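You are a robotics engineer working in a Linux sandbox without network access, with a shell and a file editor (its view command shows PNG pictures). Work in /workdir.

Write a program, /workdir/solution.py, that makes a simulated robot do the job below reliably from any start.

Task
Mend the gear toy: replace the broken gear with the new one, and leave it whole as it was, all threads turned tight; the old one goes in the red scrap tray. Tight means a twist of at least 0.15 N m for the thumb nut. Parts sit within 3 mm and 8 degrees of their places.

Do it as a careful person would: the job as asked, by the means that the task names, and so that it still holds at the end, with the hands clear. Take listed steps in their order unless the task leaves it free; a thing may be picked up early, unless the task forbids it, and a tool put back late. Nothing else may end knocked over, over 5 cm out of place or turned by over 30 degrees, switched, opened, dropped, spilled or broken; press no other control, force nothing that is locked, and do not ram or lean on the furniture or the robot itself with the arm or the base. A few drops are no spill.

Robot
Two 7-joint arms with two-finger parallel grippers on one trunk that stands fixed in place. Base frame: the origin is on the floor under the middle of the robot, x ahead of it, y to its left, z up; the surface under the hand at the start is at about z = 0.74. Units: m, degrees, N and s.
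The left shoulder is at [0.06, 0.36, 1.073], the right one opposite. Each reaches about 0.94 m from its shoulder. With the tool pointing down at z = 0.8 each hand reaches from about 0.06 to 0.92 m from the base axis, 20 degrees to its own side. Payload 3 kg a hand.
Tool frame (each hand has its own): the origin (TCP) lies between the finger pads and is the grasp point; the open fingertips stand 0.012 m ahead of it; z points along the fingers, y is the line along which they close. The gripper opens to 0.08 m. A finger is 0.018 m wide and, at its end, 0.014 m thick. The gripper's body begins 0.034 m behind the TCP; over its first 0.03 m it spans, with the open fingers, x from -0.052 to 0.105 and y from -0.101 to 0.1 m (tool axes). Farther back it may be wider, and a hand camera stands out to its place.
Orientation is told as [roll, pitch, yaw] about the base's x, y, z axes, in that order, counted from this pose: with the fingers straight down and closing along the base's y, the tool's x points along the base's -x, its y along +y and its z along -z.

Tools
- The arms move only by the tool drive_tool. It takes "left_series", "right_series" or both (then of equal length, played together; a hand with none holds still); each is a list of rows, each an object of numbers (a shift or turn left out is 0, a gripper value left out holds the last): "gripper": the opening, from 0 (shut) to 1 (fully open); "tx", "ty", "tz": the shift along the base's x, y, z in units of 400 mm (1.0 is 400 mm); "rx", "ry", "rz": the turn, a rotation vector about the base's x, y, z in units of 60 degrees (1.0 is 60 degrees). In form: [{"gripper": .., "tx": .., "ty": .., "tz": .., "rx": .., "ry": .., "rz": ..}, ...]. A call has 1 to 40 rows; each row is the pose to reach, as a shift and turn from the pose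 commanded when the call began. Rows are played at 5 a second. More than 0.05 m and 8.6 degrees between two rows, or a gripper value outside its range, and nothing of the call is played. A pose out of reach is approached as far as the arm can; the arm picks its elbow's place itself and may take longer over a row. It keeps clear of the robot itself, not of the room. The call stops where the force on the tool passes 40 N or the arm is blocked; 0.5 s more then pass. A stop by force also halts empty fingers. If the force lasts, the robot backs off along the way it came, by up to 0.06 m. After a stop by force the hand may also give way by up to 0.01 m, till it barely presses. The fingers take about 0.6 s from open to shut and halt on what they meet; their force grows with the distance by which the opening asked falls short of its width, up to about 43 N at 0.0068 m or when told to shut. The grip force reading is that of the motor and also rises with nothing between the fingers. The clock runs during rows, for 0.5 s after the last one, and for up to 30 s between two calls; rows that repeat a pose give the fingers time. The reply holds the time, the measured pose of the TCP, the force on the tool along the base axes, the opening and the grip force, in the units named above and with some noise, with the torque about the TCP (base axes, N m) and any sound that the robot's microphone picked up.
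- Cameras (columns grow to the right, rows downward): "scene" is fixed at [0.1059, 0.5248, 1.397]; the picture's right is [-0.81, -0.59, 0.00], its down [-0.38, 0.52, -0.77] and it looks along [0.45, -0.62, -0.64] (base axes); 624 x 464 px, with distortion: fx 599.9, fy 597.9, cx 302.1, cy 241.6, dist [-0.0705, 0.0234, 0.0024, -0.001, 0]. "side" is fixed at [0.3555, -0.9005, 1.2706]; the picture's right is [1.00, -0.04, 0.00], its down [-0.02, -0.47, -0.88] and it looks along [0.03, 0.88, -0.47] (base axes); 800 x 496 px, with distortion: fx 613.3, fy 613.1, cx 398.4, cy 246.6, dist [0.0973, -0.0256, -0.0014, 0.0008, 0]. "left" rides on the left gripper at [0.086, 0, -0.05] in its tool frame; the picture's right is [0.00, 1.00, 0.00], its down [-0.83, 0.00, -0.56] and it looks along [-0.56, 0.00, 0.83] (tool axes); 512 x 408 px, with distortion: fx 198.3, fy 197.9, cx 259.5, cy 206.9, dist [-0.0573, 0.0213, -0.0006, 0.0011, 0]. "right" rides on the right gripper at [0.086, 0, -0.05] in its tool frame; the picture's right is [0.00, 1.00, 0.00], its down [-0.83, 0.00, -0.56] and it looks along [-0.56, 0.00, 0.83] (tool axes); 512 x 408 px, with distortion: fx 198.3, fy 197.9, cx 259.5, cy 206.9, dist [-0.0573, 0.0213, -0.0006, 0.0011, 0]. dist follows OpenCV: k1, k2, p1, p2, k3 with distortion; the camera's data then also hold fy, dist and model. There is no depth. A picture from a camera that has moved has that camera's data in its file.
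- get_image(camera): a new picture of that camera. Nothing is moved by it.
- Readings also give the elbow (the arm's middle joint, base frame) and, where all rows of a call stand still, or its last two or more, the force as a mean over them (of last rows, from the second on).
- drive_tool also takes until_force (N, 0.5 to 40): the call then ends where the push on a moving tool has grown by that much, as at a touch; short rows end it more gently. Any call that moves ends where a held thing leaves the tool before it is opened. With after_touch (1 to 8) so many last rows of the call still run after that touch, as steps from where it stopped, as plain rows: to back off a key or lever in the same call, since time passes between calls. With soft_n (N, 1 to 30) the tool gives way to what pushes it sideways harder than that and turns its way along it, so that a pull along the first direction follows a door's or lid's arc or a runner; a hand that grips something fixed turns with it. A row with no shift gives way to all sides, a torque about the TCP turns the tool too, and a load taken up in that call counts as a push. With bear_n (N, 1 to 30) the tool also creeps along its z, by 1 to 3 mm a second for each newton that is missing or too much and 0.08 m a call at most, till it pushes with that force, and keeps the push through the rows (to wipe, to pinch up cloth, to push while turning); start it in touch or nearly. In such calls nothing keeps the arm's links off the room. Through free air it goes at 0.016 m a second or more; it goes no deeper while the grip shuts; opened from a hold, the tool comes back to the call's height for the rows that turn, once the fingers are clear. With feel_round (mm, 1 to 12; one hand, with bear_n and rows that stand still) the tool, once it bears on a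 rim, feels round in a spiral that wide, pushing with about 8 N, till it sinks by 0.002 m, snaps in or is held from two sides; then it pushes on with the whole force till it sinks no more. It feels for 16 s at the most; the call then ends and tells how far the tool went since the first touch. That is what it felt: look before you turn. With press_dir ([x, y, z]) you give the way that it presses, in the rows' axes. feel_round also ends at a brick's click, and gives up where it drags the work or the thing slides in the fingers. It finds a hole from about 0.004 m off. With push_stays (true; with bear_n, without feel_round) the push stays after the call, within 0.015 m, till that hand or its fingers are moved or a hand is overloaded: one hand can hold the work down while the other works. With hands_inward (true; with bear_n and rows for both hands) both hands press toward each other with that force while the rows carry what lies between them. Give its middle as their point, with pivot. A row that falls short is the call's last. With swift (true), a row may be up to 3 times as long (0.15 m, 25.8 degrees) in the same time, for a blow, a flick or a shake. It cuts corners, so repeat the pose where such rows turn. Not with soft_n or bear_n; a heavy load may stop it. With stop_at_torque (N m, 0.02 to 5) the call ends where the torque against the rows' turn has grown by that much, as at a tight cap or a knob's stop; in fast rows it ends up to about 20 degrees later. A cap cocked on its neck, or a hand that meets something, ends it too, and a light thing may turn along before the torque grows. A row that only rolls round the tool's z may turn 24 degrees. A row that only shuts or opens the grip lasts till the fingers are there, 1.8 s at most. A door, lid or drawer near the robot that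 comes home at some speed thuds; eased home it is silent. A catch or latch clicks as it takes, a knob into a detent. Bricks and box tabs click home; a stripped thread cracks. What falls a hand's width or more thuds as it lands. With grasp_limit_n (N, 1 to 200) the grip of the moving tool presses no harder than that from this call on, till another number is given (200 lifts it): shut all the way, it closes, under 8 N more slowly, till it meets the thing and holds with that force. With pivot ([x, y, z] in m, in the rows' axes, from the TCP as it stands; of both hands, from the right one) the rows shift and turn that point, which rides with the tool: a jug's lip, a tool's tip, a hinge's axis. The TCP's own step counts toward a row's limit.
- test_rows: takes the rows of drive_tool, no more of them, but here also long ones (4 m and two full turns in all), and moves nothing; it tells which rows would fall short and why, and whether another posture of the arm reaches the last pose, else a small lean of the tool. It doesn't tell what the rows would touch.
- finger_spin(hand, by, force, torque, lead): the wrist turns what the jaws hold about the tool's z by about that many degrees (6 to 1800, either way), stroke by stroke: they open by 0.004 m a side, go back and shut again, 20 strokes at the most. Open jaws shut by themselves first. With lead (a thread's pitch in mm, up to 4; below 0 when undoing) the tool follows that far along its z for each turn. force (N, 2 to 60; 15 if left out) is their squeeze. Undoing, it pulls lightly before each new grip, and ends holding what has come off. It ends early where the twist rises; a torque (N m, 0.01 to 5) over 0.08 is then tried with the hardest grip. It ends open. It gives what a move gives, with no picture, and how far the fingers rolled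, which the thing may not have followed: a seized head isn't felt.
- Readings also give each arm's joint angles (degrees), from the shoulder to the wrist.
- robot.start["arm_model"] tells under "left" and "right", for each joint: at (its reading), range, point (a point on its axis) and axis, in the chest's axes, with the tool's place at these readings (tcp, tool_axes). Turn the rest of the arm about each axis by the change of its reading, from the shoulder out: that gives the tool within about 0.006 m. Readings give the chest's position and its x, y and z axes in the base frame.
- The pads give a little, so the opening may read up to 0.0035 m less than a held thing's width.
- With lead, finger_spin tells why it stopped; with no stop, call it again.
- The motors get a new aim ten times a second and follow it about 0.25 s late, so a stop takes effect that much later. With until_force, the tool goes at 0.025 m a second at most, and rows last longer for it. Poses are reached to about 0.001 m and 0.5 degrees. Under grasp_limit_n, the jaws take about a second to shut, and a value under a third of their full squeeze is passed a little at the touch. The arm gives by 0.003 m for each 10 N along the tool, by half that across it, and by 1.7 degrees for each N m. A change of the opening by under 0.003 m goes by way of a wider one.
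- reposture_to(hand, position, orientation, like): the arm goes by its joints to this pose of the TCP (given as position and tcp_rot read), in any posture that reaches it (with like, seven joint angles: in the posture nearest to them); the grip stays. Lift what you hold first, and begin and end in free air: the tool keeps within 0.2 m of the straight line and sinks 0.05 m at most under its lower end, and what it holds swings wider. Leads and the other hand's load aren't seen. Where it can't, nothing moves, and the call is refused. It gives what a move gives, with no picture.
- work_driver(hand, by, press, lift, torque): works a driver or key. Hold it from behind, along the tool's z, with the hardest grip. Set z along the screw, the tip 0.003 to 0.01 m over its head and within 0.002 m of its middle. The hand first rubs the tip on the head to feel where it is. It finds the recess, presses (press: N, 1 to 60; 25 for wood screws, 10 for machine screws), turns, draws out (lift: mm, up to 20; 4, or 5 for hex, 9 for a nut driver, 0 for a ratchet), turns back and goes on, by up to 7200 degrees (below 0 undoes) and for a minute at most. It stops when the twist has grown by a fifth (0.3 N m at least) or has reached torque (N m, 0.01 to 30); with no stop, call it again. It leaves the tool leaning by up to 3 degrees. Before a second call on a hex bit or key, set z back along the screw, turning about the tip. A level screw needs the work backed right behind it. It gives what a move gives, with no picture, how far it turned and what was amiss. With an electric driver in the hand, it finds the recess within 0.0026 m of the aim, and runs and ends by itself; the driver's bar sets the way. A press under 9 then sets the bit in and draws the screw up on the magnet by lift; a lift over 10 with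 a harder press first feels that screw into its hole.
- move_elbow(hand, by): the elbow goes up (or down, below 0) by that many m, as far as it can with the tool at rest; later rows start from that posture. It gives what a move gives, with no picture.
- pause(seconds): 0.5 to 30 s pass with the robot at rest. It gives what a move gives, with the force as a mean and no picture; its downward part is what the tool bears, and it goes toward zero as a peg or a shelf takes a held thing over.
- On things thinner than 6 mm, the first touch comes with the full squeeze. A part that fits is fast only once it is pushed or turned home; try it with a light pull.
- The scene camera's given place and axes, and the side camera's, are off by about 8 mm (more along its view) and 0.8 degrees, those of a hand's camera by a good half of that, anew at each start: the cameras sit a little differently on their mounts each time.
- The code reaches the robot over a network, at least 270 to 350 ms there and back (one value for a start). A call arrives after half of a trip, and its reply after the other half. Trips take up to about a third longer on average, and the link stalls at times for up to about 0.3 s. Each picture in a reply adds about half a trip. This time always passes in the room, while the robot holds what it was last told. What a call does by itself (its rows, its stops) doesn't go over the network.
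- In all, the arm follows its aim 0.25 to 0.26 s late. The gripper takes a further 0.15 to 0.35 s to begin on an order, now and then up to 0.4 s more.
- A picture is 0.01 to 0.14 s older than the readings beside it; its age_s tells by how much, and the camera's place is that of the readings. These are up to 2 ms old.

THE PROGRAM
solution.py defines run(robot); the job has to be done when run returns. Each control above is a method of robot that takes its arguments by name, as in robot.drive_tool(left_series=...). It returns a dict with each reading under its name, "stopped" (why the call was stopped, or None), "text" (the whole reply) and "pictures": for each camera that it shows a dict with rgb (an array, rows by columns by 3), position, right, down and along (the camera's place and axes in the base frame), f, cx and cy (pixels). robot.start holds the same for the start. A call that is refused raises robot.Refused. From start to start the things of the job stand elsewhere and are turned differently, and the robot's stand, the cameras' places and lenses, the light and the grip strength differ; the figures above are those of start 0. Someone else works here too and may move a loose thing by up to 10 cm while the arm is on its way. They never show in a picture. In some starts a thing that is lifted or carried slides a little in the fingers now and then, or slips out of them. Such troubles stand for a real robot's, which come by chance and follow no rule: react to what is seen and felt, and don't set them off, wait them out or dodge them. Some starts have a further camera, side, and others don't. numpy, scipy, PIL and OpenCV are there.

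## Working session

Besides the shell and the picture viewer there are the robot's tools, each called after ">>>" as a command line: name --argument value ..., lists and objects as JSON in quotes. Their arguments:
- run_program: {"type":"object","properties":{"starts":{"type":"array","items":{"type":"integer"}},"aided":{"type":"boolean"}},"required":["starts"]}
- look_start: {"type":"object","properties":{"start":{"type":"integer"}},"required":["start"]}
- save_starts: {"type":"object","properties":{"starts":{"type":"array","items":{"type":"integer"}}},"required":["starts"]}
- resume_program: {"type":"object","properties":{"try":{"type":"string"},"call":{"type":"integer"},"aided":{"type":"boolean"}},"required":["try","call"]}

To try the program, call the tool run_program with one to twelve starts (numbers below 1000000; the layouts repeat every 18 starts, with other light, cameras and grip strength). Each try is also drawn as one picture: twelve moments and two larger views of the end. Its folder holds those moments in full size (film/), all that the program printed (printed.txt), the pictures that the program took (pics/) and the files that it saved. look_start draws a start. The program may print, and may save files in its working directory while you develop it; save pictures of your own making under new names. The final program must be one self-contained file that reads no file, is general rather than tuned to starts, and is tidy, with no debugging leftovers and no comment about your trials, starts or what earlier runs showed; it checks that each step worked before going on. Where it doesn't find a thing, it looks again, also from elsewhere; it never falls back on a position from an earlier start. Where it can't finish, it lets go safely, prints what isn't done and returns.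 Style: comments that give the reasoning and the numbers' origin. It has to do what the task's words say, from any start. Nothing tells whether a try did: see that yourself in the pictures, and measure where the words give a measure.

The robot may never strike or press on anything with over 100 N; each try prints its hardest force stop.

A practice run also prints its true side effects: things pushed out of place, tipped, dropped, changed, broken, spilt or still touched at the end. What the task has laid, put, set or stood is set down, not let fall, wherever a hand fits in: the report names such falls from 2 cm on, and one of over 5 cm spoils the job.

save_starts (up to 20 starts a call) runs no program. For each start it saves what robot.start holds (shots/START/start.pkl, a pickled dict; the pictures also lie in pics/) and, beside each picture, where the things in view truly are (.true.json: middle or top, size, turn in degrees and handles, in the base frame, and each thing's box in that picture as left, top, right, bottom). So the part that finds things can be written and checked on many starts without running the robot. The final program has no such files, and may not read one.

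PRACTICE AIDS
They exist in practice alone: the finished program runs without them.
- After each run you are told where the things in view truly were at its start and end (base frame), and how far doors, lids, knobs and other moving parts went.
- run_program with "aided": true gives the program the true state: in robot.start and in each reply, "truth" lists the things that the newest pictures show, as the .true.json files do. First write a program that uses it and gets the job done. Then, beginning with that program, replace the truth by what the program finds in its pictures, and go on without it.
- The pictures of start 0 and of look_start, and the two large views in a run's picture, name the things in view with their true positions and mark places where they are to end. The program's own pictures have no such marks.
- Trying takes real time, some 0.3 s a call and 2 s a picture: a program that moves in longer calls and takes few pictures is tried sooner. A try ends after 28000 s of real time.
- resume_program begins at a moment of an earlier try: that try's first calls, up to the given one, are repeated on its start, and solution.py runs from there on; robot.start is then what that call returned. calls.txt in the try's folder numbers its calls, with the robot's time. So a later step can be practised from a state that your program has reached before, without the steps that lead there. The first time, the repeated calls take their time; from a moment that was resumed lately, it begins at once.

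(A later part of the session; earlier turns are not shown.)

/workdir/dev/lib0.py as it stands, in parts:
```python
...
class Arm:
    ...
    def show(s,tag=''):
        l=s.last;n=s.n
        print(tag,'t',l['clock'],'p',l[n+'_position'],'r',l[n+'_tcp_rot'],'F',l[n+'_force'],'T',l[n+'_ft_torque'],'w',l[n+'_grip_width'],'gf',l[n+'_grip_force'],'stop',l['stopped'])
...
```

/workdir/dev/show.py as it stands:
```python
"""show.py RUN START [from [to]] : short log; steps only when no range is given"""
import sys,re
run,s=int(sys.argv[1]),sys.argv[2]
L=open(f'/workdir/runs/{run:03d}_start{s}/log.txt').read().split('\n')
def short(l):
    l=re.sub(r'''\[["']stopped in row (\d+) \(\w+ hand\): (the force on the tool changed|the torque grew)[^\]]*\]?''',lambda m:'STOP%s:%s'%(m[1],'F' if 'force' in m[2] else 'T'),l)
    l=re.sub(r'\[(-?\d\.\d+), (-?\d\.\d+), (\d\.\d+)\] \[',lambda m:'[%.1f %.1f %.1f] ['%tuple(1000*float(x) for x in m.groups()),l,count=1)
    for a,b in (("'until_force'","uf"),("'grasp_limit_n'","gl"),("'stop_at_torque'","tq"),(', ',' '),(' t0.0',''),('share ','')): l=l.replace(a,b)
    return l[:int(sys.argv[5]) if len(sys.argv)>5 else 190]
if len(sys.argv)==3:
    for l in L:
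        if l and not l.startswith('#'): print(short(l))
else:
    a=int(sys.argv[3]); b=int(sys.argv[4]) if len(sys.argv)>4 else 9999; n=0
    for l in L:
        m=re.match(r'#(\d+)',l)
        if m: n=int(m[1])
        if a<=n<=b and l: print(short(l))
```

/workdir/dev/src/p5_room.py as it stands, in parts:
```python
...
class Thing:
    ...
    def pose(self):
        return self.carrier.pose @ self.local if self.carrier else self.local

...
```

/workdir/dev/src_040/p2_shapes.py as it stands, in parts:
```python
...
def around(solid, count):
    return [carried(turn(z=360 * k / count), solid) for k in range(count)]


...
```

>>> run_program --starts '[18,21,22,24,25,26,28,29,30,31,34,35]' --aided true

```text
start 18: the program ran to its end; ended at 967 s after 393 calls; force stops 1, the hardest at 40 N; side effects: none; picture: runs/041_start18/film.png
truly, at the start (base frame, m): gear toy base middle [0.394, -0.068, 0.777], turned -114.0 degrees; crank gear middle [0.411, -0.029, 0.788], turned -99.0 degrees; flower gear middle [0.377, -0.106, 0.788], turned -99.0 degrees; new gear middle [0.584, -0.402, 0.758], turned -8.0 degrees; gear cover middle [0.394, -0.068, 0.795], turned -114.0 degrees; thumb nut middle [0.428, 0.009, 0.801], turned -114.0 degrees; thumb nut middle [0.359, -0.144, 0.801], turned -114.0 degrees; crank middle [0.409, -0.04, 0.819], turned -99.0 degrees; flower wheel middle [0.376, -0.108, 0.816], turned -99.0 degrees; broken gear middle [0.397, -0.069, 0.778], turned -114.0 degrees; scrap top [0.489, 0.126, 0.753], turned -89.0 degrees; gear toy leaflet middle [0.744, 0.001, 0.873], turned -79.0 degrees; repair board middle [0.415, -0.145, 0.744], turned -89.0 degrees; red scrap tray middle [0.489, 0.126, 0.761], turned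 -89.0 degrees
truly, at the end (base frame, m): gear toy base middle [0.394, -0.068, 0.777], turned -113.0 degrees; crank gear middle [0.411, -0.03, 0.788], turned -98.0 degrees; flower gear middle [0.378, -0.107, 0.788], turned -98.0 degrees; new gear middle [0.394, -0.068, 0.778], turned 44.0 degrees; gear cover middle [0.395, -0.068, 0.795], turned -113.0 degrees; thumb nut middle [0.427, 0.009, 0.801], turned 179.0 degrees; thumb nut middle [0.361, -0.146, 0.801], turned -146.0 degrees; crank middle [0.41, -0.04, 0.819], turned -98.0 degrees; flower wheel middle [0.377, -0.109, 0.816], turned -99.0 degrees; broken gear middle [0.491, 0.128, 0.763], turned -89.0 degrees; scrap top [0.49, 0.126, 0.753], turned -89.0 degrees; repair board middle [0.415, -0.145, 0.744], turned -89.0 degrees; red scrap tray middle [0.49, 0.126, 0.761], turned -89.0 degrees; gear toy leaflet middle [0.744, 0.001, 0.873], turned -79.0 degrees
Trying again: the cover didn't come up.
DONE 967.1 real 1462 cpu 52 mem 246

start 21: the program ran to its end; ended at 909 s after 376 calls; force stops 0; side effects: none; picture: runs/041_start21/film.png
truly, at the start (base frame, m): gear toy base middle [0.437, -0.175, 0.777], turned -100.0 degrees; crank gear middle [0.445, -0.134, 0.788], turned -85.0 degrees; flower gear middle [0.43, -0.216, 0.788], turned -85.0 degrees; new gear middle [0.468, -0.34, 0.759], turned 55.0 degrees; gear cover middle [0.437, -0.175, 0.795], turned -100.0 degrees; thumb nut middle [0.452, -0.092, 0.801], turned -100.0 degrees; thumb nut middle [0.423, -0.258, 0.801], turned -100.0 degrees; crank middle [0.445, -0.144, 0.819], turned -85.0 degrees; flower wheel middle [0.43, -0.218, 0.816], turned -85.0 degrees; broken gear middle [0.44, -0.176, 0.778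], turned -100.0 degrees; scrap top [0.531, 0.035, 0.753], turned 87.0 degrees; red scrap tray middle [0.531, 0.035, 0.761], turned 87.0 degrees; repair board middle [0.469, -0.129, 0.744], turned -89.0 degrees; gear toy leaflet middle [0.835, -0.005, 0.873], turned -79.0 degrees
truly, at the end (base frame, m): gear toy base middle [0.441, -0.176, 0.777], turned -100.0 degrees; crank gear middle [0.449, -0.135, 0.788], turned -88.0 degrees; flower gear middle [0.434, -0.217, 0.788], turned -91.0 degrees; new gear middle [0.442, -0.176, 0.778], turned 61.0 degrees; gear cover middle [0.442, -0.176, 0.795], turned -100.0 degrees; thumb nut middle [0.456, -0.093, 0.801], turned -173.0 degrees; thumb nut middle [0.426, -0.259, 0.801], turned -98.0 degrees; crank middle [0.45, -0.146, 0.819], turned -85.0 degrees; flower wheel middle [0.434, -0.219, 0.816], turned -85.0 degrees; broken gear middle [0.535, 0.038, 0.763], turned -63.0 degrees; scrap top [0.532, 0.035, 0.753], turned 87.0 degrees; repair board middle [0.469, -0.129, 0.744], turned -89.0 degrees; red scrap tray middle [0.532, 0.035, 0.761], turned 87.0 degrees; tennis ball middle [0.726, 0.383, 0.777], turned 90.0 degrees; white odds dish middle [0.726, 0.383, 0.751], turned -89.0 degrees; gear toy leaflet middle [0.835, -0.005, 0.873], turned -79.0 degrees
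DONE 908.4 real 1423 cpu 36 mem 245

start 22: the program ran to its end; ended at 968 s after 404 calls; force stops 0; side effects: none; picture: runs/041_start22/film.png
truly, at the start (base frame, m): gear toy base middle [0.454, -0.054, 0.777], turned -65.0 degrees; crank gear middle [0.436, -0.016, 0.788], turned -50.0 degrees; flower gear middle [0.472, -0.092, 0.788], turned -50.0 degrees; new gear middle [0.397, -0.243, 0.759], turned 35.0 degrees; gear cover middle [0.454, -0.054, 0.795], turned -65.0 degrees; thumb nut middle [0.419, 0.022, 0.801], turned -65.0 degrees; thumb nut middle [0.49, -0.13, 0.801], turned -65.0 degrees; crank middle [0.443, -0.024, 0.819], turned -50.0 degrees; flower wheel middle [0.473, -0.094, 0.816], turned -50.0 degrees; broken gear middle [0.457, -0.053, 0.778], turned -65.0 degrees; scrap top [0.49, 0.168, 0.753], turned -90.0 degrees; red scrap tray middle [0.49, 0.168, 0.761], turned -90.0 degrees; tennis ball middle [0.637, 0.424, 0.777], turned 97.0 degrees; white odds dish middle [0.637, 0.424, 0.751], turned -82.0 degrees; gear toy leaflet middle [0.785, 0.013, 0.873], turned -83.0 degrees; repair board middle [0.412, -0.102, 0.744], turned -90.0 degrees
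truly, at the end (base frame, m): gear toy base middle [0.461, -0.054, 0.777], turned -62.0 degrees; crank gear middle [0.441, -0.016, 0.788], turned -47.0 degrees; flower gear middle [0.48, -0.091, 0.788], turned -47.0 degrees; new gear middle [0.461, -0.053, 0.778], turned 29.0 degrees; gear cover middle [0.46, -0.053, 0.795], turned -62.0 degrees; thumb nut middle [0.421, 0.021, 0.801], turned -9.0 degrees; thumb nut middle [0.5, -0.128, 0.801], turned 168.0 degrees; crank middle [0.448, -0.024, 0.819], turned -46.0 degrees; flower wheel middle [0.481, -0.092, 0.816], turned -47.0 degrees; broken gear middle [0.492, 0.17, 0.763], turned -34.0 degrees; scrap top [0.49, 0.168, 0.753], turned -90.0 degrees; repair board middle [0.412, -0.103, 0.744], turned -90.0 degrees; tennis ball middle [0.637, 0.424, 0.777], turned 97.0 degrees; white odds dish middle [0.637, 0.424, 0.751], turned -82.0 degrees; red scrap tray middle [0.49, 0.168, 0.761], turned -90.0 degrees; gear toy leaflet middle [0.785, 0.013, 0.873], turned -83.0 degrees
Trying again: the cover isn't where it was.
Trying again: the cover isn't where it was.
DONE 968.1 real 1571 cpu 52 mem 245

start 24: the program ran to its end; ended at 940 s after 394 calls; force stops 0; side effects: none; picture: runs/041_start24/film.png
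truly, at the start (base frame, m): gear toy base middle [0.38, -0.002, 0.777], turned -85.0 degrees; crank gear middle [0.376, 0.04, 0.788], turned -70.0 degrees; flower gear middle [0.384, -0.044, 0.788], turned -70.0 degrees; new gear middle [0.417, -0.183, 0.759], turned 124.0 degrees; gear cover middle [0.38, -0.002, 0.795], turned -85.0 degrees; thumb nut middle [0.372, 0.082, 0.801], turned -85.0 degrees; thumb nut middle [0.388, -0.085, 0.801], turned -85.0 degrees; crank middle [0.38, 0.03, 0.819], turned -70.0 degrees; flower wheel middle [0.385, -0.045, 0.816], turned -70.0 degrees; broken gear middle [0.383, -0.001, 0.778], turned -85.0 degrees; scrap top [0.533, 0.125, 0.753], turned 90.0 degrees; red scrap tray middle [0.533, 0.125, 0.761], turned 90.0 degrees; gear toy leaflet middle [0.747, 0.068, 0.873], turned -89.0 degrees; tennis ball middle [0.57, 0.516, 0.777], turned 104.0 degrees; repair board middle [0.41, 0.003, 0.744], turned -90.0 degrees; white odds dish middle [0.57, 0.516, 0.751], turned -75.0 degrees
truly, at the end (base frame, m): gear toy base middle [0.381, -0.002, 0.777], turned -85.0 degrees; crank gear middle [0.377, 0.039, 0.788], turned -71.0 degrees; flower gear middle [0.384, -0.044, 0.788], turned -70.0 degrees; new gear middle [0.381, -0.002, 0.778], turned 140.0 degrees; gear cover middle [0.381, -0.002, 0.795], turned -85.0 degrees; thumb nut middle [0.374, 0.081, 0.801], turned 0.0 degrees; thumb nut middle [0.388, -0.086, 0.801], turned 97.0 degrees; crank middle [0.381, 0.029, 0.819], turned -69.0 degrees; flower wheel middle [0.385, -0.046, 0.816], turned -69.0 degrees; broken gear middle [0.536, 0.126, 0.763], turned -60.0 degrees; scrap top [0.533, 0.124, 0.753], turned 90.0 degrees; repair board middle [0.411, 0.003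, 0.744], turned -90.0 degrees; red scrap tray middle [0.533, 0.124, 0.761], turned 90.0 degrees; gear toy leaflet middle [0.747, 0.068, 0.873], turned -89.0 degrees
Trying again: the broken gear isn't where it was.
DONE 940.0 real 1497 cpu 51 mem 246

start 25: the program ran to its end; ended at 545 s after 207 calls; force stops 0; side effects: none; picture: runs/041_start25/film.png
truly, at the start (base frame, m): gear toy base middle [0.394, -0.071, 0.777], turned -74.0 degrees; crank gear middle [0.383, -0.031, 0.788], turned -59.0 degrees; flower gear middle [0.405, -0.112, 0.788], turned -59.0 degrees; new gear middle [0.542, -0.175, 0.759], turned -69.0 degrees; gear cover middle [0.394, -0.071, 0.795], turned -74.0 degrees; thumb nut middle [0.371, 0.01, 0.801], turned -74.0 degrees; thumb nut middle [0.417, -0.152, 0.801], turned -74.0 degrees; crank middle [0.388, -0.04, 0.819], turned -59.0 degrees; flower wheel middle [0.406, -0.113, 0.816], turned -59.0 degrees; broken gear middle [0.397, -0.07, 0.778], turned -74.0 degrees; scrap top [0.478, 0.191, 0.753], turned -89.0 degrees; gear toy leaflet middle [0.746, 0.037, 0.873], turned -105.0 degrees; red scrap tray middle [0.478, 0.191, 0.761], turned -89.0 degrees; repair board middle [0.404, -0.08, 0.744], turned -89.0 degrees; tennis ball middle [0.594, 0.44, 0.777], turned 86.0 degrees; white odds dish middle [0.594, 0.44, 0.751], turned -93.0 degrees
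truly, at the end (base frame, m): gear toy base middle [0.395, -0.07, 0.777], turned -74.0 degrees; crank gear middle [0.383, -0.029, 0.788], turned -59.0 degrees; flower gear middle [0.406, -0.11, 0.788], turned -59.0 degrees; new gear middle [0.395, -0.069, 0.778], turned 16.0 degrees; gear cover middle [0.338, 0.225, 0.754], turned -59.0 degrees; thumb nut middle [0.474, 0.024, 0.756], turned -147.0 degrees; thumb nut middle [0.525, 0.063, 0.756], turned 26.0 degrees; crank middle [0.341, 0.089, 0.771], turned -74.0 degrees; flower wheel middle [0.439, -0.339, 0.768], turned -60.0 degrees; broken gear middle [0.481, 0.192, 0.763], turned -59.0 degrees; scrap top [0.479, 0.191, 0.753], turned -89.0 degrees; repair board middle [0.404, -0.08, 0.744], turned -89.0 degrees; tennis ball middle [0.594, 0.44, 0.777], turned 86.0 degrees; white odds dish middle [0.594, 0.44, 0.751], turned -93.0 degrees; red scrap tray middle [0.479, 0.191, 0.761], turned -89.0 degrees; gear toy leaflet middle [0.746, 0.037, 0.873], turned -105.0 degrees
Trying again: the cover is out of the left hand's reach.
Trying again: the cover is out of the left hand's reach.
Trying again: the cover is out of the left hand's reach.
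Trying again: the cover is out of the left hand's reach.
Trying again: the cover is out of the left hand's reach.
Trying again: the cover is out of the left hand's reach.
Trying again: the cover is out of the left hand's reach.
GAVE UP at 8 put the cover back the cover is out of the left hand's reach

start 26: the program ran to its end; ended at 911 s after 377 calls; force stops 0; side effects: none; picture: runs/041_start26/film.png
truly, at the start (base frame, m): gear toy base middle [0.439, -0.078, 0.777], turned -93.0 degrees; crank gear middle [0.441, -0.036, 0.788], turned -78.0 degrees; flower gear middle [0.437, -0.12, 0.788], turned -78.0 degrees; new gear middle [0.551, -0.048, 0.759], turned 29.0 degrees; gear cover middle [0.439, -0.078, 0.795], turned -93.0 degrees; thumb nut middle [0.444, 0.006, 0.801], turned -93.0 degrees; thumb nut middle [0.435, -0.162, 0.801], turned -93.0 degrees; crank middle [0.444, -0.046, 0.819], turned -78.0 degrees; flower wheel middle [0.438, -0.122, 0.816], turned -78.0 degrees; broken gear middle [0.443, -0.078, 0.778], turned -93.0 degrees; scrap top [0.456, 0.138, 0.753], turned -46.0 degrees; red scrap tray middle [0.456, 0.138, 0.761], turned -46.0 degrees; gear toy leaflet middle [0.828, 0.161, 0.873], turned -96.0 degrees; repair board middle [0.459, 0.053, 0.744], turned -90.0 degrees
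truly, at the end (base frame, m): gear toy base middle [0.441, -0.078, 0.777], turned -93.0 degrees; crank gear middle [0.443, -0.036, 0.788], turned -77.0 degrees; flower gear middle [0.439, -0.12, 0.788], turned -78.0 degrees; new gear middle [0.441, -0.078, 0.778], turned 132.0 degrees; gear cover middle [0.441, -0.078, 0.795], turned -93.0 degrees; thumb nut middle [0.445, 0.006, 0.801], turned 21.0 degrees; thumb nut middle [0.437, -0.162, 0.801], turned 169.0 degrees; crank middle [0.445, -0.047, 0.819], turned -77.0 degrees; flower wheel middle [0.439, -0.122, 0.816], turned -78.0 degrees; broken gear middle [0.46, 0.138, 0.763], turned -78.0 degrees; scrap top [0.457, 0.138, 0.753], turned -46.0 degrees; repair board middle [0.459, 0.053, 0.744], turned -90.0 degrees; red scrap tray middle [0.457, 0.138, 0.761], turned -46.0 degrees; tennis ball middle [0.529, 0.559, 0.777], turned 98.0 degrees; white odds dish middle [0.529, 0.559, 0.751], turned -81.0 degrees; gear toy leaflet middle [0.828, 0.161, 0.873], turned -96.0 degrees
DONE 910.7 real 1474 cpu 41 mem 244

start 28: the program ran to its end; ended at 1010 s after 429 calls; force stops 0; side effects: none; picture: runs/041_start28/film.png
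truly, at the start (base frame, m): gear toy base middle [0.428, -0.065, 0.777], turned -142.0 degrees; crank gear middle [0.461, -0.04, 0.788], turned -127.0 degrees; flower gear middle [0.395, -0.091, 0.788], turned -127.0 degrees; new gear middle [0.496, -0.321, 0.759], turned -10.0 degrees; gear cover middle [0.428, -0.065, 0.795], turned -142.0 degrees; thumb nut middle [0.494, -0.014, 0.801], turned -142.0 degrees; thumb nut middle [0.361, -0.117, 0.801], turned -142.0 degrees; crank middle [0.455, -0.048, 0.819], turned -127.0 degrees; flower wheel middle [0.393, -0.093, 0.816], turned -127.0 degrees; broken gear middle [0.43, -0.068, 0.778], turned -142.0 degrees; scrap top [0.539, 0.229, 0.753], turned -90.0 degrees; red scrap tray middle [0.539, 0.229, 0.761], turned -90.0 degrees; gear toy leaflet middle [0.735, 0.039, 0.873], turned -91.0 degrees; tennis ball middle [0.628, 0.483, 0.777], turned 79.0 degrees; white odds dish middle [0.628, 0.483, 0.751], turned -100.0 degrees; repair board middle [0.457, -0.04, 0.744], turned -90.0 degrees
truly, at the end (base frame, m): gear toy base middle [0.429, -0.067, 0.777], turned -143.0 degrees; crank gear middle [0.463, -0.042, 0.788], turned -130.0 degrees; flower gear middle [0.395, -0.092, 0.788], turned -129.0 degrees; new gear middle [0.43, -0.067, 0.778], turned -30.0 degrees; gear cover middle [0.429, -0.067, 0.795], turned -144.0 degrees; thumb nut middle [0.497, -0.017, 0.801], turned 94.0 degrees; thumb nut middle [0.362, -0.117, 0.801], turned -154.0 degrees; crank middle [0.456, -0.05, 0.819], turned -130.0 degrees; flower wheel middle [0.394, -0.094, 0.816], turned -128.0 degrees; broken gear middle [0.543, 0.226, 0.763], turned -61.0 degrees; scrap top [0.539, 0.229, 0.753], turned -90.0 degrees; repair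 board middle [0.457, -0.04, 0.744], turned -90.0 degrees; red scrap tray middle [0.539, 0.229, 0.761], turned -90.0 degrees; tennis ball middle [0.628, 0.483, 0.777], turned 79.0 degrees; white odds dish middle [0.628, 0.483, 0.751], turned -100.0 degrees; gear toy leaflet middle [0.735, 0.039, 0.873], turned -91.0 degrees
Trying again: the right hand met something on its way down.
DONE 1009.8 real 1634 cpu 52 mem 246

start 29: the program ran to its end; ended at 918 s after 388 calls; force stops 0; side effects: sp flower is still touched; picture: runs/041_start29/film.png
truly, at the start (base frame, m): gear toy base middle [0.369, -0.26, 0.777], turned -83.0 degrees; crank gear middle [0.364, -0.218, 0.788], turned -68.0 degrees; flower gear middle [0.374, -0.302, 0.788], turned -68.0 degrees; new gear middle [0.409, -0.061, 0.759], turned 70.0 degrees; gear cover middle [0.369, -0.26, 0.795], turned -83.0 degrees; thumb nut middle [0.359, -0.177, 0.801], turned -83.0 degrees; thumb nut middle [0.379, -0.343, 0.801], turned -83.0 degrees; crank middle [0.368, -0.228, 0.819], turned -68.0 degrees; flower wheel middle [0.375, -0.303, 0.816], turned -68.0 degrees; broken gear middle [0.372, -0.26, 0.778], turned -83.0 degrees; scrap top [0.523, -0.075, 0.753], turned -113.0 degrees; red scrap tray middle [0.523, -0.075, 0.761], turned -113.0 degrees; repair board middle [0.415, -0.135, 0.744], turned -92.0 degrees; gear toy leaflet middle [0.749, -0.126, 0.873], turned -90.0 degrees
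truly, at the end (base frame, m): gear toy base middle [0.367, -0.26, 0.777], turned -83.0 degrees; crank gear middle [0.362, -0.218, 0.788], turned -68.0 degrees; flower gear middle [0.373, -0.302, 0.788], turned -69.0 degrees; new gear middle [0.368, -0.26, 0.778], turned -14.0 degrees; gear cover middle [0.367, -0.261, 0.795], turned -83.0 degrees; thumb nut middle [0.357, -0.177, 0.801], turned -64.0 degrees; thumb nut middle [0.377, -0.344, 0.801], turned -64.0 degrees; crank middle [0.366, -0.229, 0.819], turned -66.0 degrees; flower wheel middle [0.49, -0.489, 0.858], turned -69.0 degrees; broken gear middle [0.528, -0.075, 0.763], turned -81.0 degrees; scrap top [0.523, -0.075, 0.753], turned -113.0 degrees; tennis ball middle [0.462, 0.369, 0.777], turned 94.0 degrees; white odds dish middle [0.462, 0.369, 0.751], turned -85.0 degrees; red scrap tray middle [0.523, -0.075, 0.761], turned -113.0 degrees; lamp bar middle [0.449, -0.43, 0.565], turned -98.0 degrees; repair board middle [0.415, -0.135, 0.744], turned -92.0 degrees
Trying again: the cover didn't come up.
Trying again: the cover didn't come up.
Trying again: the toy is out of the right hand's reach.
Trying again: the toy is out of the right hand's reach.
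Trying again: the toy is out of the right hand's reach.
Trying again: the toy is out of the right hand's reach.
Trying again: the toy is out of the right hand's reach.
Trying again: the toy is out of the right hand's reach.
Trying again: the toy is out of the right hand's reach.
GAVE UP at 12 push the flower wheel home the toy is out of the right hand's reach

start 30: the program ran to its end; ended at 913 s after 381 calls; force stops 0; side effects: none; picture: runs/041_start30/film.png
truly, at the start (base frame, m): gear toy base middle [0.496, -0.085, 0.777], turned -102.0 degrees; crank gear middle [0.505, -0.044, 0.788], turned -87.0 degrees; flower gear middle [0.487, -0.126, 0.788], turned -87.0 degrees; new gear middle [0.468, -0.313, 0.759], turned -169.0 degrees; gear cover middle [0.496, -0.085, 0.795], turned -102.0 degrees; thumb nut middle [0.514, -0.003, 0.801], turned -102.0 degrees; thumb nut middle [0.478, -0.167, 0.801], turned -102.0 degrees; crank middle [0.506, -0.054, 0.819], turned -87.0 degrees; flower wheel middle [0.487, -0.128, 0.816], turned -87.0 degrees; broken gear middle [0.499, -0.085, 0.778], turned -102.0 degrees; scrap top [0.47, 0.127, 0.753], turned 178.0 degrees; red scrap tray middle [0.47, 0.127, 0.761], turned 178.0 degrees; repair board middle [0.459, -0.047, 0.744], turned -90.0 degrees; gear toy leaflet middle [0.808, 0.048, 0.873], turned -85.0 degrees
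truly, at the end (base frame, m): gear toy base middle [0.496, -0.086, 0.777], turned -102.0 degrees; crank gear middle [0.505, -0.044, 0.788], turned -87.0 degrees; flower gear middle [0.487, -0.127, 0.788], turned -87.0 degrees; new gear middle [0.496, -0.086, 0.778], turned -125.0 degrees; gear cover middle [0.496, -0.085, 0.795], turned -102.0 degrees; thumb nut middle [0.514, -0.004, 0.801], turned -158.0 degrees; thumb nut middle [0.479, -0.168, 0.801], turned -105.0 degrees; crank middle [0.505, -0.055, 0.819], turned -87.0 degrees; flower wheel middle [0.487, -0.129, 0.816], turned -86.0 degrees; broken gear middle [0.474, 0.128, 0.763], turned -92.0 degrees; scrap top [0.47, 0.127, 0.753], turned 178.0 degrees; repair board middle [0.459, -0.047, 0.744], turned -90.0 degrees; red scrap tray middle [0.47, 0.127, 0.761], turned 178.0 degrees; tennis ball middle [0.769, 0.387, 0.777], turned 66.0 degrees; gear toy leaflet middle [0.808, 0.048, 0.873], turned -85.0 degrees; white odds dish middle [0.769, 0.387, 0.751], turned -113.0 degrees
Trying again: the broken gear isn't where it was.
DONE 913.2 real 1395 cpu 45 mem 246

start 31: the program ran to its end; ended at 919 s after 381 calls; force stops 0; side effects: none; picture: runs/041_start31/film.png
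truly, at the start (base frame, m): gear toy base middle [0.436, -0.205, 0.777], turned -81.0 degrees; crank gear middle [0.429, -0.163, 0.788], turned -66.0 degrees; flower gear middle [0.443, -0.246, 0.788], turned -66.0 degrees; new gear middle [0.594, -0.359, 0.759], turned 2.0 degrees; gear cover middle [0.436, -0.205, 0.795], turned -81.0 degrees; thumb nut middle [0.422, -0.122, 0.801], turned -81.0 degrees; thumb nut middle [0.449, -0.288, 0.801], turned -81.0 degrees; crank middle [0.434, -0.173, 0.819], turned -66.0 degrees; flower wheel middle [0.443, -0.248, 0.816], turned -66.0 degrees; broken gear middle [0.439, -0.204, 0.778], turned -81.0 degrees; scrap top [0.476, 0.023, 0.753], turned 94.0 degrees; red scrap tray middle [0.476, 0.023, 0.761], turned 94.0 degrees; repair board middle [0.465, -0.138, 0.744], turned -90.0 degrees
truly, at the end (base frame, m): gear toy base middle [0.438, -0.204, 0.777], turned -81.0 degrees; crank gear middle [0.432, -0.162, 0.788], turned -54.0 degrees; flower gear middle [0.444, -0.245, 0.788], turned -56.0 degrees; new gear middle [0.438, -0.203, 0.778], turned 24.0 degrees; gear cover middle [0.438, -0.203, 0.795], turned -81.0 degrees; thumb nut middle [0.425, -0.121, 0.801], turned 6.0 degrees; thumb nut middle [0.451, -0.287, 0.801], turned -51.0 degrees; crank middle [0.436, -0.172, 0.819], turned -65.0 degrees; flower wheel middle [0.445, -0.247, 0.816], turned -66.0 degrees; broken gear middle [0.479, 0.027, 0.763], turned -55.0 degrees; scrap top [0.476, 0.023, 0.753], turned 94.0 degrees; repair board middle [0.465, -0.138, 0.744], turned -90.0 degrees; red scrap tray middle [0.476, 0.023, 0.761], turned 94.0 degrees; tennis ball middle [0.622, 0.409, 0.777], turned 91.0 degrees; white odds dish middle [0.622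, 0.409, 0.751], turned -88.0 degrees; gear toy leaflet middle [0.816, -0.05, 0.873], turned -100.0 degrees
DONE 918.6 real 1449 cpu 40 mem 245

start 34: the program ran to its end; ended at 957 s after 392 calls; force stops 0; side effects: none; picture: runs/041_start34/film.png
truly, at the start (base frame, m): gear toy base middle [0.478, 0.022, 0.777], turned -77.0 degrees; crank gear middle [0.469, 0.063, 0.788], turned -62.0 degrees; flower gear middle [0.487, -0.019, 0.788], turned -62.0 degrees; new gear middle [0.488, -0.191, 0.759], turned 45.0 degrees; gear cover middle [0.478, 0.022, 0.795], turned -77.0 degrees; thumb nut middle [0.46, 0.104, 0.801], turned -77.0 degrees; thumb nut middle [0.496, -0.06, 0.801], turned -77.0 degrees; crank middle [0.474, 0.053, 0.819], turned -62.0 degrees; flower wheel middle [0.488, -0.021, 0.816], turned -62.0 degrees; broken gear middle [0.481, 0.023, 0.778], turned -77.0 degrees; scrap top [0.503, 0.238, 0.753], turned -90.0 degrees; red scrap tray middle [0.503, 0.238, 0.761], turned -90.0 degrees; gear toy leaflet middle [0.72, 0.002, 0.873], turned -90.0 degrees; repair board middle [0.422, -0.031, 0.744], turned -90.0 degrees; tennis ball middle [0.651, 0.465, 0.777], turned 97.0 degrees; white odds dish middle [0.651, 0.465, 0.751], turned -82.0 degrees
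truly, at the end (base frame, m): gear toy base middle [0.478, 0.023, 0.777], turned -77.0 degrees; crank gear middle [0.469, 0.064, 0.788], turned -63.0 degrees; flower gear middle [0.488, -0.018, 0.788], turned -63.0 degrees; new gear middle [0.479, 0.023, 0.778], turned 58.0 degrees; gear cover middle [0.478, 0.022, 0.795], turned -77.0 degrees; thumb nut middle [0.459, 0.105, 0.801], turned -22.0 degrees; thumb nut middle [0.497, -0.059, 0.801], turned -61.0 degrees; crank middle [0.474, 0.054, 0.819], turned -61.0 degrees; flower wheel middle [0.489, -0.02, 0.816], turned -62.0 degrees; broken gear middle [0.505, 0.241, 0.763], turned -67.0 degrees; scrap top [0.503, 0.238, 0.753], turned -90.0 degrees; repair board middle [0.423, -0.031, 0.744], turned -90.0 degrees; gear toy leaflet middle [0.72, 0.002, 0.873], turned -90.0 degrees; red scrap tray middle [0.503, 0.238, 0.761], turned -90.0 degrees; buggy kit board middle [0.544, -0.01, 0.553], turned -90.0 degrees
Trying again: the left hand didn't get where it was sent.
Trying again: the left hand didn't get where it was sent.
The right arm stays as it is: it found no way there; nothing moved
DONE 956.6 real 1463 cpu 45 mem 246

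start 35: the program ran to its end; ended at 931 s after 390 calls; force stops 0; side effects: none; picture: runs/041_start35/film.png
truly, at the start (base frame, m): gear toy base middle [0.434, -0.109, 0.777], turned -47.0 degrees; crank gear middle [0.406, -0.078, 0.788], turned -32.0 degrees; flower gear middle [0.463, -0.14, 0.788], turned -32.0 degrees; new gear middle [0.479, -0.273, 0.759], turned 138.0 degrees; gear cover middle [0.434, -0.109, 0.795], turned -47.0 degrees; thumb nut middle [0.377, -0.048, 0.801], turned -47.0 degrees; thumb nut middle [0.491, -0.171, 0.801], turned -47.0 degrees; crank middle [0.415, -0.084, 0.819], turned -32.0 degrees; flower wheel middle [0.465, -0.141, 0.816], turned -32.0 degrees; broken gear middle [0.437, -0.107, 0.778], turned -47.0 degrees; scrap top [0.544, 0.205, 0.753], turned -89.0 degrees; gear toy leaflet middle [0.782, 0.046, 0.873], turned -92.0 degrees; red scrap tray middle [0.544, 0.205, 0.761], turned -89.0 degrees; repair board middle [0.467, -0.066, 0.744], turned -89.0 degrees; tennis ball middle [0.744, 0.376, 0.777], turned 93.0 degrees; white odds dish middle [0.744, 0.376, 0.751], turned -86.0 degrees
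truly, at the end (base frame, m): gear toy base middle [0.433, -0.109, 0.777], turned -48.0 degrees; crank gear middle [0.405, -0.077, 0.788], turned -33.0 degrees; flower gear middle [0.461, -0.14, 0.788], turned -35.0 degrees; new gear middle [0.433, -0.108, 0.778], turned 176.0 degrees; gear cover middle [0.433, -0.11, 0.795], turned -48.0 degrees; thumb nut middle [0.377, -0.046, 0.801], turned -175.0 degrees; thumb nut middle [0.489, -0.171, 0.801], turned -64.0 degrees; crank middle [0.414, -0.084, 0.819], turned -33.0 degrees; flower wheel middle [0.463, -0.141, 0.816], turned -33.0 degrees; broken gear middle [0.546, 0.208, 0.763], turned 0.0 degrees; scrap top [0.544, 0.205, 0.753], turned -89.0 degrees; repair board middle [0.467, -0.066, 0.744], turned -89.0 degrees; folded red t-shirt middle [0.628, 0.744, 0.77], turned -89.0 degrees; tennis ball middle [0.744, 0.376, 0.777], turned 93.0 degrees; folded red t-shirt middle [0.632, 0.748, 0.75], turned -91.0 degrees; red scrap tray middle [0.544, 0.205, 0.761], turned -89.0 degrees
Trying again: the right hand was stopped in row 12 (right hand): the held thing left the tool; the commanded pose is now the measured one.
DONE 931.2 real 1455 cpu 51 mem 246
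```

```bash
cd /workdir; cat > dev/around.sh <<'EOF'
#!/bin/bash
# around.sh RUN START N_BEFORE N_AFTER [nth]: log lines round the nth "!!"
python3 /workdir/dev/show.py $1 $2 0 9999 ${6:-175} | sed 's/ j \[[^]]*\]//; s/ *$//; s/the right hand was stopped in //; s/the left hand was stopped in //; s/; the commanded pose.*//' | awk -v b=$3 -v a=$4 -v n=${5:-1} '{L[NR]=$0} /^!!/{c++; if(c==n)p=NR} END{for(i=p-b;i<=p+a;i++)print L[i]}'
EOF
chmod +x dev/around.sh; echo 18; dev/around.sh 41 18 12 14; echo; echo 29; dev/around.sh 41 29 10 24
```

```text
18
   measure new gear True 0.65 (394.8 -68.7 768.0 y43.1) change (0.2 -0.0 0.0 y-0.8) TRUE [0.395 -0.069] y44.0 t0 z[0.768 0.788]
== 8 put the cover back call 217 real 823 cpu 45
   grip cover right lean part -0 world -0 h 8 w 53 resid 0 awk 0.0
#218 550s r x12 [424.2 -348.2 807.9] [0.3 -0.1 5.7] w 0.0689 F [0.0 -0.4 0.0] Tz 0.01
#219 pic34 right
   measure cover True 0.90 (425.3 -348.6 749.0 y-174.0) change (-0.0 -0.6 0.0 y-0.1) TRUE [0.425 -0.349] y-174.0 t0 z[0.749 0.76]
#220 553s r x9 [426.6 -348.4 770.0] [-0.1 0.0 5.8] w 0.0689 F [0.2 1.0 0.8] Tz -0.01 {uf: 6}
#221 555s r x2 [424.4 -348.5 766.1] [-0.1 0.0 6.4] w 0.0689 F [-0.5 0.1 -0.1] Tz -0.01 {uf: 6}
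#222 556s r x2 [425.6 -348.7 762.5] [-0.1 0.0 5.8] w 0.0689 F [0.2 -0.7 0.1] Tz 0.01 {uf: 6}
#223 558s r x2 [425.5 -348.8 762.5] [-0.1 0.0 5.8] w 0.0533 F [-0.12 0.14 -0.03] Tz 0.01 {gl: 25}
#224 561s r x6 [424.9 -348.8 785.8] [-0.1 -0.1 5.8] w 0.022 F [-0.5 0.0 -0.4] Tz -0.03 {uf: 3} ['stopped in row 6 (right hand): the held thing left the tool; the
#225 563s r x6 [425.1 -348.9 765.2] [-0.1 0.0 5.9] w 0.0001 F [0.9 -0.2 0.5] Tz -0.01 {uf: 5} ['stops so far: 1 the hardest at 40 N' 'stopped in row 6 (right han
!! Trying again: the cover didn't come up.
#226 565s r x1 [425.0 -348.9 765.1] [-0.1 0.0 5.9] w 0.0078 F [0.0 -0.3 0.15] Tz -0.02  ['stops so far: 1 the hardest at 40 N']
#227 567s r x7 [424.6 -349.5 878.1] [-0.1 0.0 5.9] w 0.0078 F [-0.6 0.1 0.1] Tz -0.01  ['stops so far: 1 the hardest at 40 N']
   grip cover right lean part -0 world -0 h 8 w 53 resid 0 awk 0.0
#228 569s r x7 [426.7 -347.9 808.8] [-0.2 0.0 5.9] w 0.069 F [0.6 -1.0 -0.5] Tz -0.01  ['stops so far: 1 the hardest at 40 N']
#229 pic35 right
   measure cover True 0.93 (424.2 -347.3 749.0 y-174.4) change (0.9 -1.4 0.0 y-0.4) TRUE [0.424 -0.347] y-174.0 t0 z[0.749 0.76]
#230 573s r x9 [422.8 -348.3 770.6] [0.3 0.0 5.8] w 0.069 F [0.6 -1.0 1.0] Tz 0.0 {uf: 6} ['stops so far: 1 the hardest at 40 N']
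#231 574s r x3 [424.1 -347.4 765.0] [-0.1 0.1 5.4] w 0.069 F [-0.3 0.3 0.0] Tz -0.05 {uf: 6} ['stops so far: 1 the hardest at 40 N']
#232 576s r x2 [424.0 -346.4 761.9] [-0.1 0.1 5.9] w 0.069 F [-0.1 0.4 -0.2] Tz 0.0 {uf: 6} ['stops so far: 1 the hardest at 40 N']
#233 577s r x2 [424.4 -347.0 763.3] [0.1 0.0 5.4] w 0.069 F [0.0 -0.5 0.8] Tz -0.01 {uf: 6} ['stops so far: 1 the hardest at 40 N']
#234 579s r x2 [424.6 -347.1 763.0] [0.1 0.0 5.5] w 0.0538 F [-0.26 -0.12 0.05] Tz 0.01 {gl: 25} ['stops so far: 1 the hardest at 40 N']
#235 581s r x6 [424.4 -346.8 787.0] [0.1 0.0 5.5] w 0.0538 F [0.4 0.9 -0.9] Tz 0.05 {uf: 3} ['stops so far: 1 the hardest at 40 N']
#236 586s r x21 [468.7 -100.4 847.5] [0.3 -0.3 66.1] w 0.0538 F [-0.8 0.2 -0.9] Tz 0.01  ['stops so far: 1 the hardest at 40 N']
#237 pic36 right

29
#165 422s r x12 [371.6 -259.4 849.0] [-0.1 0.0 97.5] w 0.0693 F [0.3 0.6 -0.2] Tz -0.02
#166 pic25 right
   measure toy True 0.92 (370.5 -260.1 749.0 y-81.8) change (-0.3 0.1 0.0 y0.7) TRUE [0.37 -0.26] y-82.0 t0 z[0.749 0.805]
#167 425s r x9 [370.2 -260.5 811.9] [-0.1 -0.1 98.1] w 0.0693 F [-0.7 0.1 0.0] Tz -0.04 {uf: 6}
#168 427s r x3 [369.7 -259.7 806.4] [0.0 0.0 98.1] w 0.0693 F [0.0 -0.4 0.0] Tz 0.01 {uf: 6}
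#169 428s r x2 [371.2 -259.9 803.1] [-0.1 0.0 98.1] w 0.0693 F [-0.1 0.3 -0.2] Tz 0.03 {uf: 6}
#170 429s r x2 [371.0 -260.7 803.5] [0.2 0.2 98.5] w 0.0693 F [0.0 -0.1 0.6] Tz 0.03 {uf: 6}
#171 431s r x2 [371.2 -260.6 803.5] [0.2 0.2 98.4] w 0.0535 F [0.05 0.12 0.06] Tz 0.01 {gl: 25}
#172 432s r x6 [371.1 -260.5 803.6] [0.2 0.2 98.5] w 0.0535 F [-0.5 0.0 -0.2] Tz -0.01 {uf: 3} STOP1:F
#173 433s r x2 [371.2 -260.5 803.6] [0.2 0.2 98.4] w 0.0535 F [0.9 1.0 1.8] Tz 0.0 {uf: 5}
!! Trying again: the cover didn't come up.
#174 435s r x1 [371.0 -260.4 803.6] [0.3 0.3 98.5] w 0.0617 F [-0.23 0.13 0.26] Tz 0.0
#175 437s r x5 [371.5 -259.1 877.3] [0.2 0.0 98.3] w 0.0617 F [0.5 -0.5 0.0] Tz -0.01
#176 440s r x5 [369.8 -260.6 848.4] [0.3 0.0 98.3] w 0.0696 F [0.4 -0.1 0.1] Tz 0.02
#177 pic26 right
   measure toy True 0.92 (370.2 -260.4 749.0 y-81.8) change (0.3 -0.3 0.0 y0.0) TRUE [0.37 -0.26] y-82.0 t0 z[0.749 0.805]
#178 443s r x9 [370.2 -260.9 812.8] [-0.3 0.0 98.3] w 0.0696 F [-0.7 1.9 -0.5] Tz 0.03 {uf: 6}
#179 444s r x3 [369.6 -260.8 806.0] [0.0 0.2 97.9] w 0.0696 F [0.7 0.8 0.1] Tz 0.01 {uf: 6}
#180 445s r x2 [371.0 -260.6 803.3] [0.0 0.2 98.4] w 0.0696 F [0.0 0.6 0.4] Tz 0.01 {uf: 6}
#181 446s r x2 [370.9 -260.4 803.3] [0.3 -0.2 97.9] w 0.0696 F [0.3 0.6 0.5] Tz -0.02 {uf: 6}
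#182 448s r x2 [371.0 -260.4 803.4] [0.2 -0.4 97.9] w 0.0535 F [0.13 -0.01 1.13] Tz 0.02 {gl: 25}
#183 450s r x6 [372.1 -260.4 817.0] [0.3 0.0 97.8] w 0.0535 F [-0.8 -0.3 -0.9] Tz -0.02 {uf: 3} STOP4:F
#184 452s r x4 [369.7 -260.0 810.0] [-0.3 -0.6 97.9] w 0.0535 F [-0.4 0.0 -0.2] Tz 0.01 {uf: 5} STOP4:F
!! Trying again: the cover didn't come up.
#185 453s r x1 [369.9 -260.1 810.0] [-0.3 -0.6 97.9] w 0.0616 F [0.06 -0.04 -0.09] Tz 0.01
#186 455s r x5 [369.7 -259.9 878.5] [-0.2 -0.2 97.9] w 0.0616 F [0.5 0.6 -0.4] Tz 0.01
#187 458s r x5 [370.8 -259.1 850.0] [-0.1 -0.2 97.9] w 0.0696 F [0.1 0.5 -0.1] Tz 0.01
#188 pic27 right
   measure toy True 0.92 (370.3 -260.1 749.0 y-81.7) change (-0.3 0.1 0.0 y0.1) TRUE [0.37 -0.26] y-82.0 t0 z[0.749 0.805]
#189 461s r x9 [370.2 -262.5 811.1] [0.0 0.1 98.3] w 0.0696 F [0.4 0.1 -0.7] Tz 0.02 {uf: 6}
#190 462s r x3 [370.5 -260.4 806.3] [0.0 0.1 98.4] w 0.0696 F [0.4 0.0 -0.1] Tz 0.0 {uf: 6}
#191 464s r x2 [370.4 -259.3 804.2] [0.0 0.1 98.3] w 0.0696 F [0.9 -0.1 0.4] Tz -0.03 {uf: 6}
#192 465s r x2 [370.5 -260.2 802.2] [0.3 -0.2 98.3] w 0.0696 F [0.3 -0.9 -0.5] Tz -0.01 {uf: 6}
#193 467s r x2 [370.5 -260.0 802.3] [0.3 -0.2 98.4] w 0.0538 F [0.18 0.14 -0.06] Tz 0.04 {gl: 25}
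#194 469s r x6 [370.2 -260.7 826.3] [0.3 -0.2 98.3] w 0.0538 F [-0.4 -0.3 0.2] Tz 0.02 {uf: 3}
```

```bash
cd /workdir; grep -h "^#172 \|^#183 \|^#184 " runs/041_start29/log.txt | cut -c100-400; grep -h "^#225 " runs/041_start18/log.txt | cut -c100-400; echo 29; dev/around.sh 41 29 9 2 3; echo 25; dev/around.sh 41 25 5 2 1; grep -n "grip cover\|measure cover" runs/041_start25/log.txt | head -4 | cut -c1-170;  echo 22; dev/around.sh 41 22 7 22 1
```

```text
133, 166, -107] {'until_force': 3} ["stopped in row 1 (right hand): the force on the tool changed by as much as was asked; the commanded pose now lies on the row's line, as far along as t"]
68, 168, -66] {'until_force': 3} ["stopped in row 4 (right hand): the force on the tool changed by as much as was asked; the commanded pose now lies on the row's line, as far along as t"]
 167, -59] {'until_force': 5} ["stopped in row 4 (right hand): the force on the tool changed by as much as was asked; the commanded pose now lies on the row's line, as far along as t"]
0, 157, 23] {'until_force': 5} ['stops so far: 1, the hardest at 40 N', 'stopped in row 6 (right hand): the force on the tool passed its limit at 40 N (the readings are from after the stop); the commanded pose is now the me']
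29
#373 894s r x14 [490.4 -489.6 834.2] [0.0 0.0 81.4] w 0.0377 F [0.7 -0.4 0.0] Tz 0.01
#374 pic46 right
   measure flower wheel True 0.93 (489.5 -488.1 749.0 y-69.0) change (-0.8 0.3 0.0 y-0.3) TRUE [0.49 -0.49] y-69.0 t0 z[0.749 0.787]
#375 897s r x9 [488.5 -487.9 796.4] [-0.1 0.0 80.9] w 0.0377 F [0.6 -0.2 0.0] Tz -0.04 {uf: 6}
#376 898s r x3 [489.2 -488.6 790.7] [0.0 0.0 80.9] w 0.0377 F [0.2 0.0 0.1] Tz 0.01 {uf: 6}
#377 900s r x2 [490.0 -487.7 788.8] [0.0 0.0 80.9] w 0.0377 F [-0.3 1.4 0.0] Tz 0.03 {uf: 6}
#378 901s r x2 [488.6 -487.9 788.9] [-0.1 0.0 81.4] w 0.0377 F [0.2 -0.4 0.7] Tz -0.02 {uf: 6}
#379 902s r x2 [488.7 -487.9 788.4] [-0.1 0.0 81.4] w 0.0202 F [-0.08 0.24 -0.02] Tz 0.0 {gl: 25}
#380 904s r x5 [488.3 -487.9 806.3] [-0.1 0.0 81.4] w 0.0202 F [0.0 -0.3 0.5] Tz 0.02 {uf: 3}
!! Trying again: the toy is out of the right hand's reach.
#381 906s r x4 [488.4 -487.9 806.2] [-0.1 0.0 81.4] w 0.0202 F [-0.22 0.09 -0.35] Tz 0.06
#382 908s r x5 [489.0 -486.6 878.4] [-0.1 0.0 81.4] w 0.0202 F [0.0 0.3 -0.6] Tz 0.01
25
#206 pic33 right
   measure toy True 0.82 (395.2 -69.6 749.0 y-74.1) change (-0.0 0.1 0.0 y0.0) TRUE [0.395 -0.07] y-74.0 t0 z[0.749 0.805]
   measure new gear True 0.66 (395.1 -69.4 768.0 y83.0) change (0.3 0.1 0.0 y-0.4) TRUE [0.395 -0.069] y16.0 t0 z[0.768 0.788]
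== 8 put the cover back call 206 real 878 cpu 48
   grip cover left lean part -0 world -0 h 8 w 53 resid 0 awk 1.2
!! Trying again: the cover is out of the left hand's reach.
#207 545s r x4 [395.1 -68.4 879.2] [-0.1 -1.8 83.0] w 0.0332 F [0.2 0.1 0.6] Tz -0.03
   grip cover left lean part -0 world -0 h 8 w 53 resid 0 awk 1.2
200:   measure cover True 0.75 (338.4 225.3 749.0 y-59.3 t0.0) change (-0.4 0.3 0.0 y-0.2 t0.0) TRUE [0.338, 0.225] y-59.0 t0 z[0.749, 0.76]
252:   grip cover left lean part -0 world -0 h 8 w 53 resid 0 awk 1.2
255:   grip cover left lean part -0 world -0 h 8 w 53 resid 0 awk 1.2
257:   grip cover left lean part -0 world -0 h 8 w 53 resid 0 awk 1.2
22
   hold cover 0.35 in tool [ 0.4 -0.1 18.3] was [ 0.3 -0.1 12.9] turned [ 0.   0.2 -0.1] (413.1 -425.1 763.6 y-34.6 t0.4) TRUE [0.413 -0.425] y-35.0 t0 z[0.763 0.775]
#169 437s r x3 [412.4 -425.0 771.8] [0.0 -0.7 145.4] w 0.0531 F [-0.3 -0.4 -0.5] Tz 0.0 {uf: 3}
#170 439s r x12 [411.9 -424.4 767.6] [0.1 -0.7 145.4] w 0.0531 F [0.4 0.3 -1.2] Tz -0.02 {uf: 2} STOP4:F
#171 440s r x1 [411.8 -424.4 767.6] [0.0 -0.7 145.4] w 0.0692 F [-0.04 -0.11 -0.35] Tz -0.03
#172 442s r x4 [412.1 -425.9 813.9] [0.1 -0.7 145.4] w 0.0692 F [-0.7 -0.7 0.4] Tz -0.05
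#173 pic27 right
   measure cover False 0.11 (412.1 -424.4 749.0 y-34.5) change (-0.0 0.0 0.0 y-0.0) TRUE [0.412 -0.425] y-35.0 t0 z[0.749 0.76]
!! Trying again: the cover isn't where it was.
#174 444s r x5 [412.4 -425.4 878.6] [0.1 -0.7 145.4] w 0.0692 F [-0.3 -0.7 -0.3] Tz -0.01
#175 449s r x18 [412.0 -424.0 1020.2] [0.2 14.9 0.0] w 0.0798 F [0.3 -0.3 0.8] Tz -0.03
#176 pic28 right
#177 453s r x14 [410.4 -424.4 863.7] [-0.1 0.0 -80.4] w 0.0798 F [0.6 0.1 -0.4] Tz 0.04
#178 pic29 right
#179 456s r x10 [413.2 -425.3 863.6] [-0.1 0.4 34.4] w 0.0798 F [-0.4 -0.4 0.6] Tz -0.01
#180 pic30 right
#181 460s r x10 [411.7 -425.2 864.7] [0.0 -0.2 149.7] w 0.0798 F [0.2 0.0 -0.3] Tz 0.0
#182 pic31 right
   lie cover 0.39 0.39 0.60 0.39 0.39 0.60 0.60 -> 0.67 (412.6 -424.6 749.0 y-34.5) near (411.9 -425.0 749.0 y-34.8) TRUE [0.412 -0.425] y-35.0 t0 z[0.749 0.76]
   recognise cover True (412.6 -424.6 749.0 y-34.5)TRUE [0.412 -0.425] y-35.0 t0 z[0.749 0.76]
== 6 put the broken gear in the tray call 182 real 780 cpu 35
   grip broken gear left lean part -0 world -0 h 14 w 17 resid 0 awk 3.9
#183 470s l x24 [455.9 -54.5 833.3] [-0.1 0.0 -49.5] w 0.0336 F [-0.1 0.0 -0.2] Tz -0.01
#184 pic32 left
   measure toy True 0.81 (455.5 -54.9 749.0 y-64.6) change (0.1 -0.5 0.0 y-0.0) TRUE [0.455 -0.055] y-65.0 t0 z[0.749 0.805]
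#185 474s l x9 [455.9 -55.2 797.0] [-0.1 0.0 -49.5] w 0.0336 F [0.1 0.2 -0.5] Tz 0.01 {uf: 6}
#186 475s l x3 [455.0 -54.5 791.8] [-0.1 0.0 -49.5] w 0.0336 F [0.2 -0.2 0.4] Tz -0.01 {uf: 6}
#187 476s l x2 [455.9 -55.9 788.2] [0.4 0.1 -50.0] w 0.0336 F [0.1 0.3 0.3] Tz 0.01 {uf: 6}
#188 478s l x2 [455.6 -54.2 788.1] [-0.1 0.0 -49.5] w 0.0336 F [-0.3 -0.6 0.7] Tz 0.0 {uf: 6}
#189 479s l x2 [455.5 -54.3 788.2] [-0.1 0.0 -49.5] w 0.0166 F [-0.2 -0.07 -0.02] Tz -0.01 {gl: 25}
#190 482s l x6 [455.3 -54.2 808.4] [-0.1 0.0 -49.5] w 0.0166 F [0.5 0.2 -0.7] Tz 0.01 {uf: 3}
```

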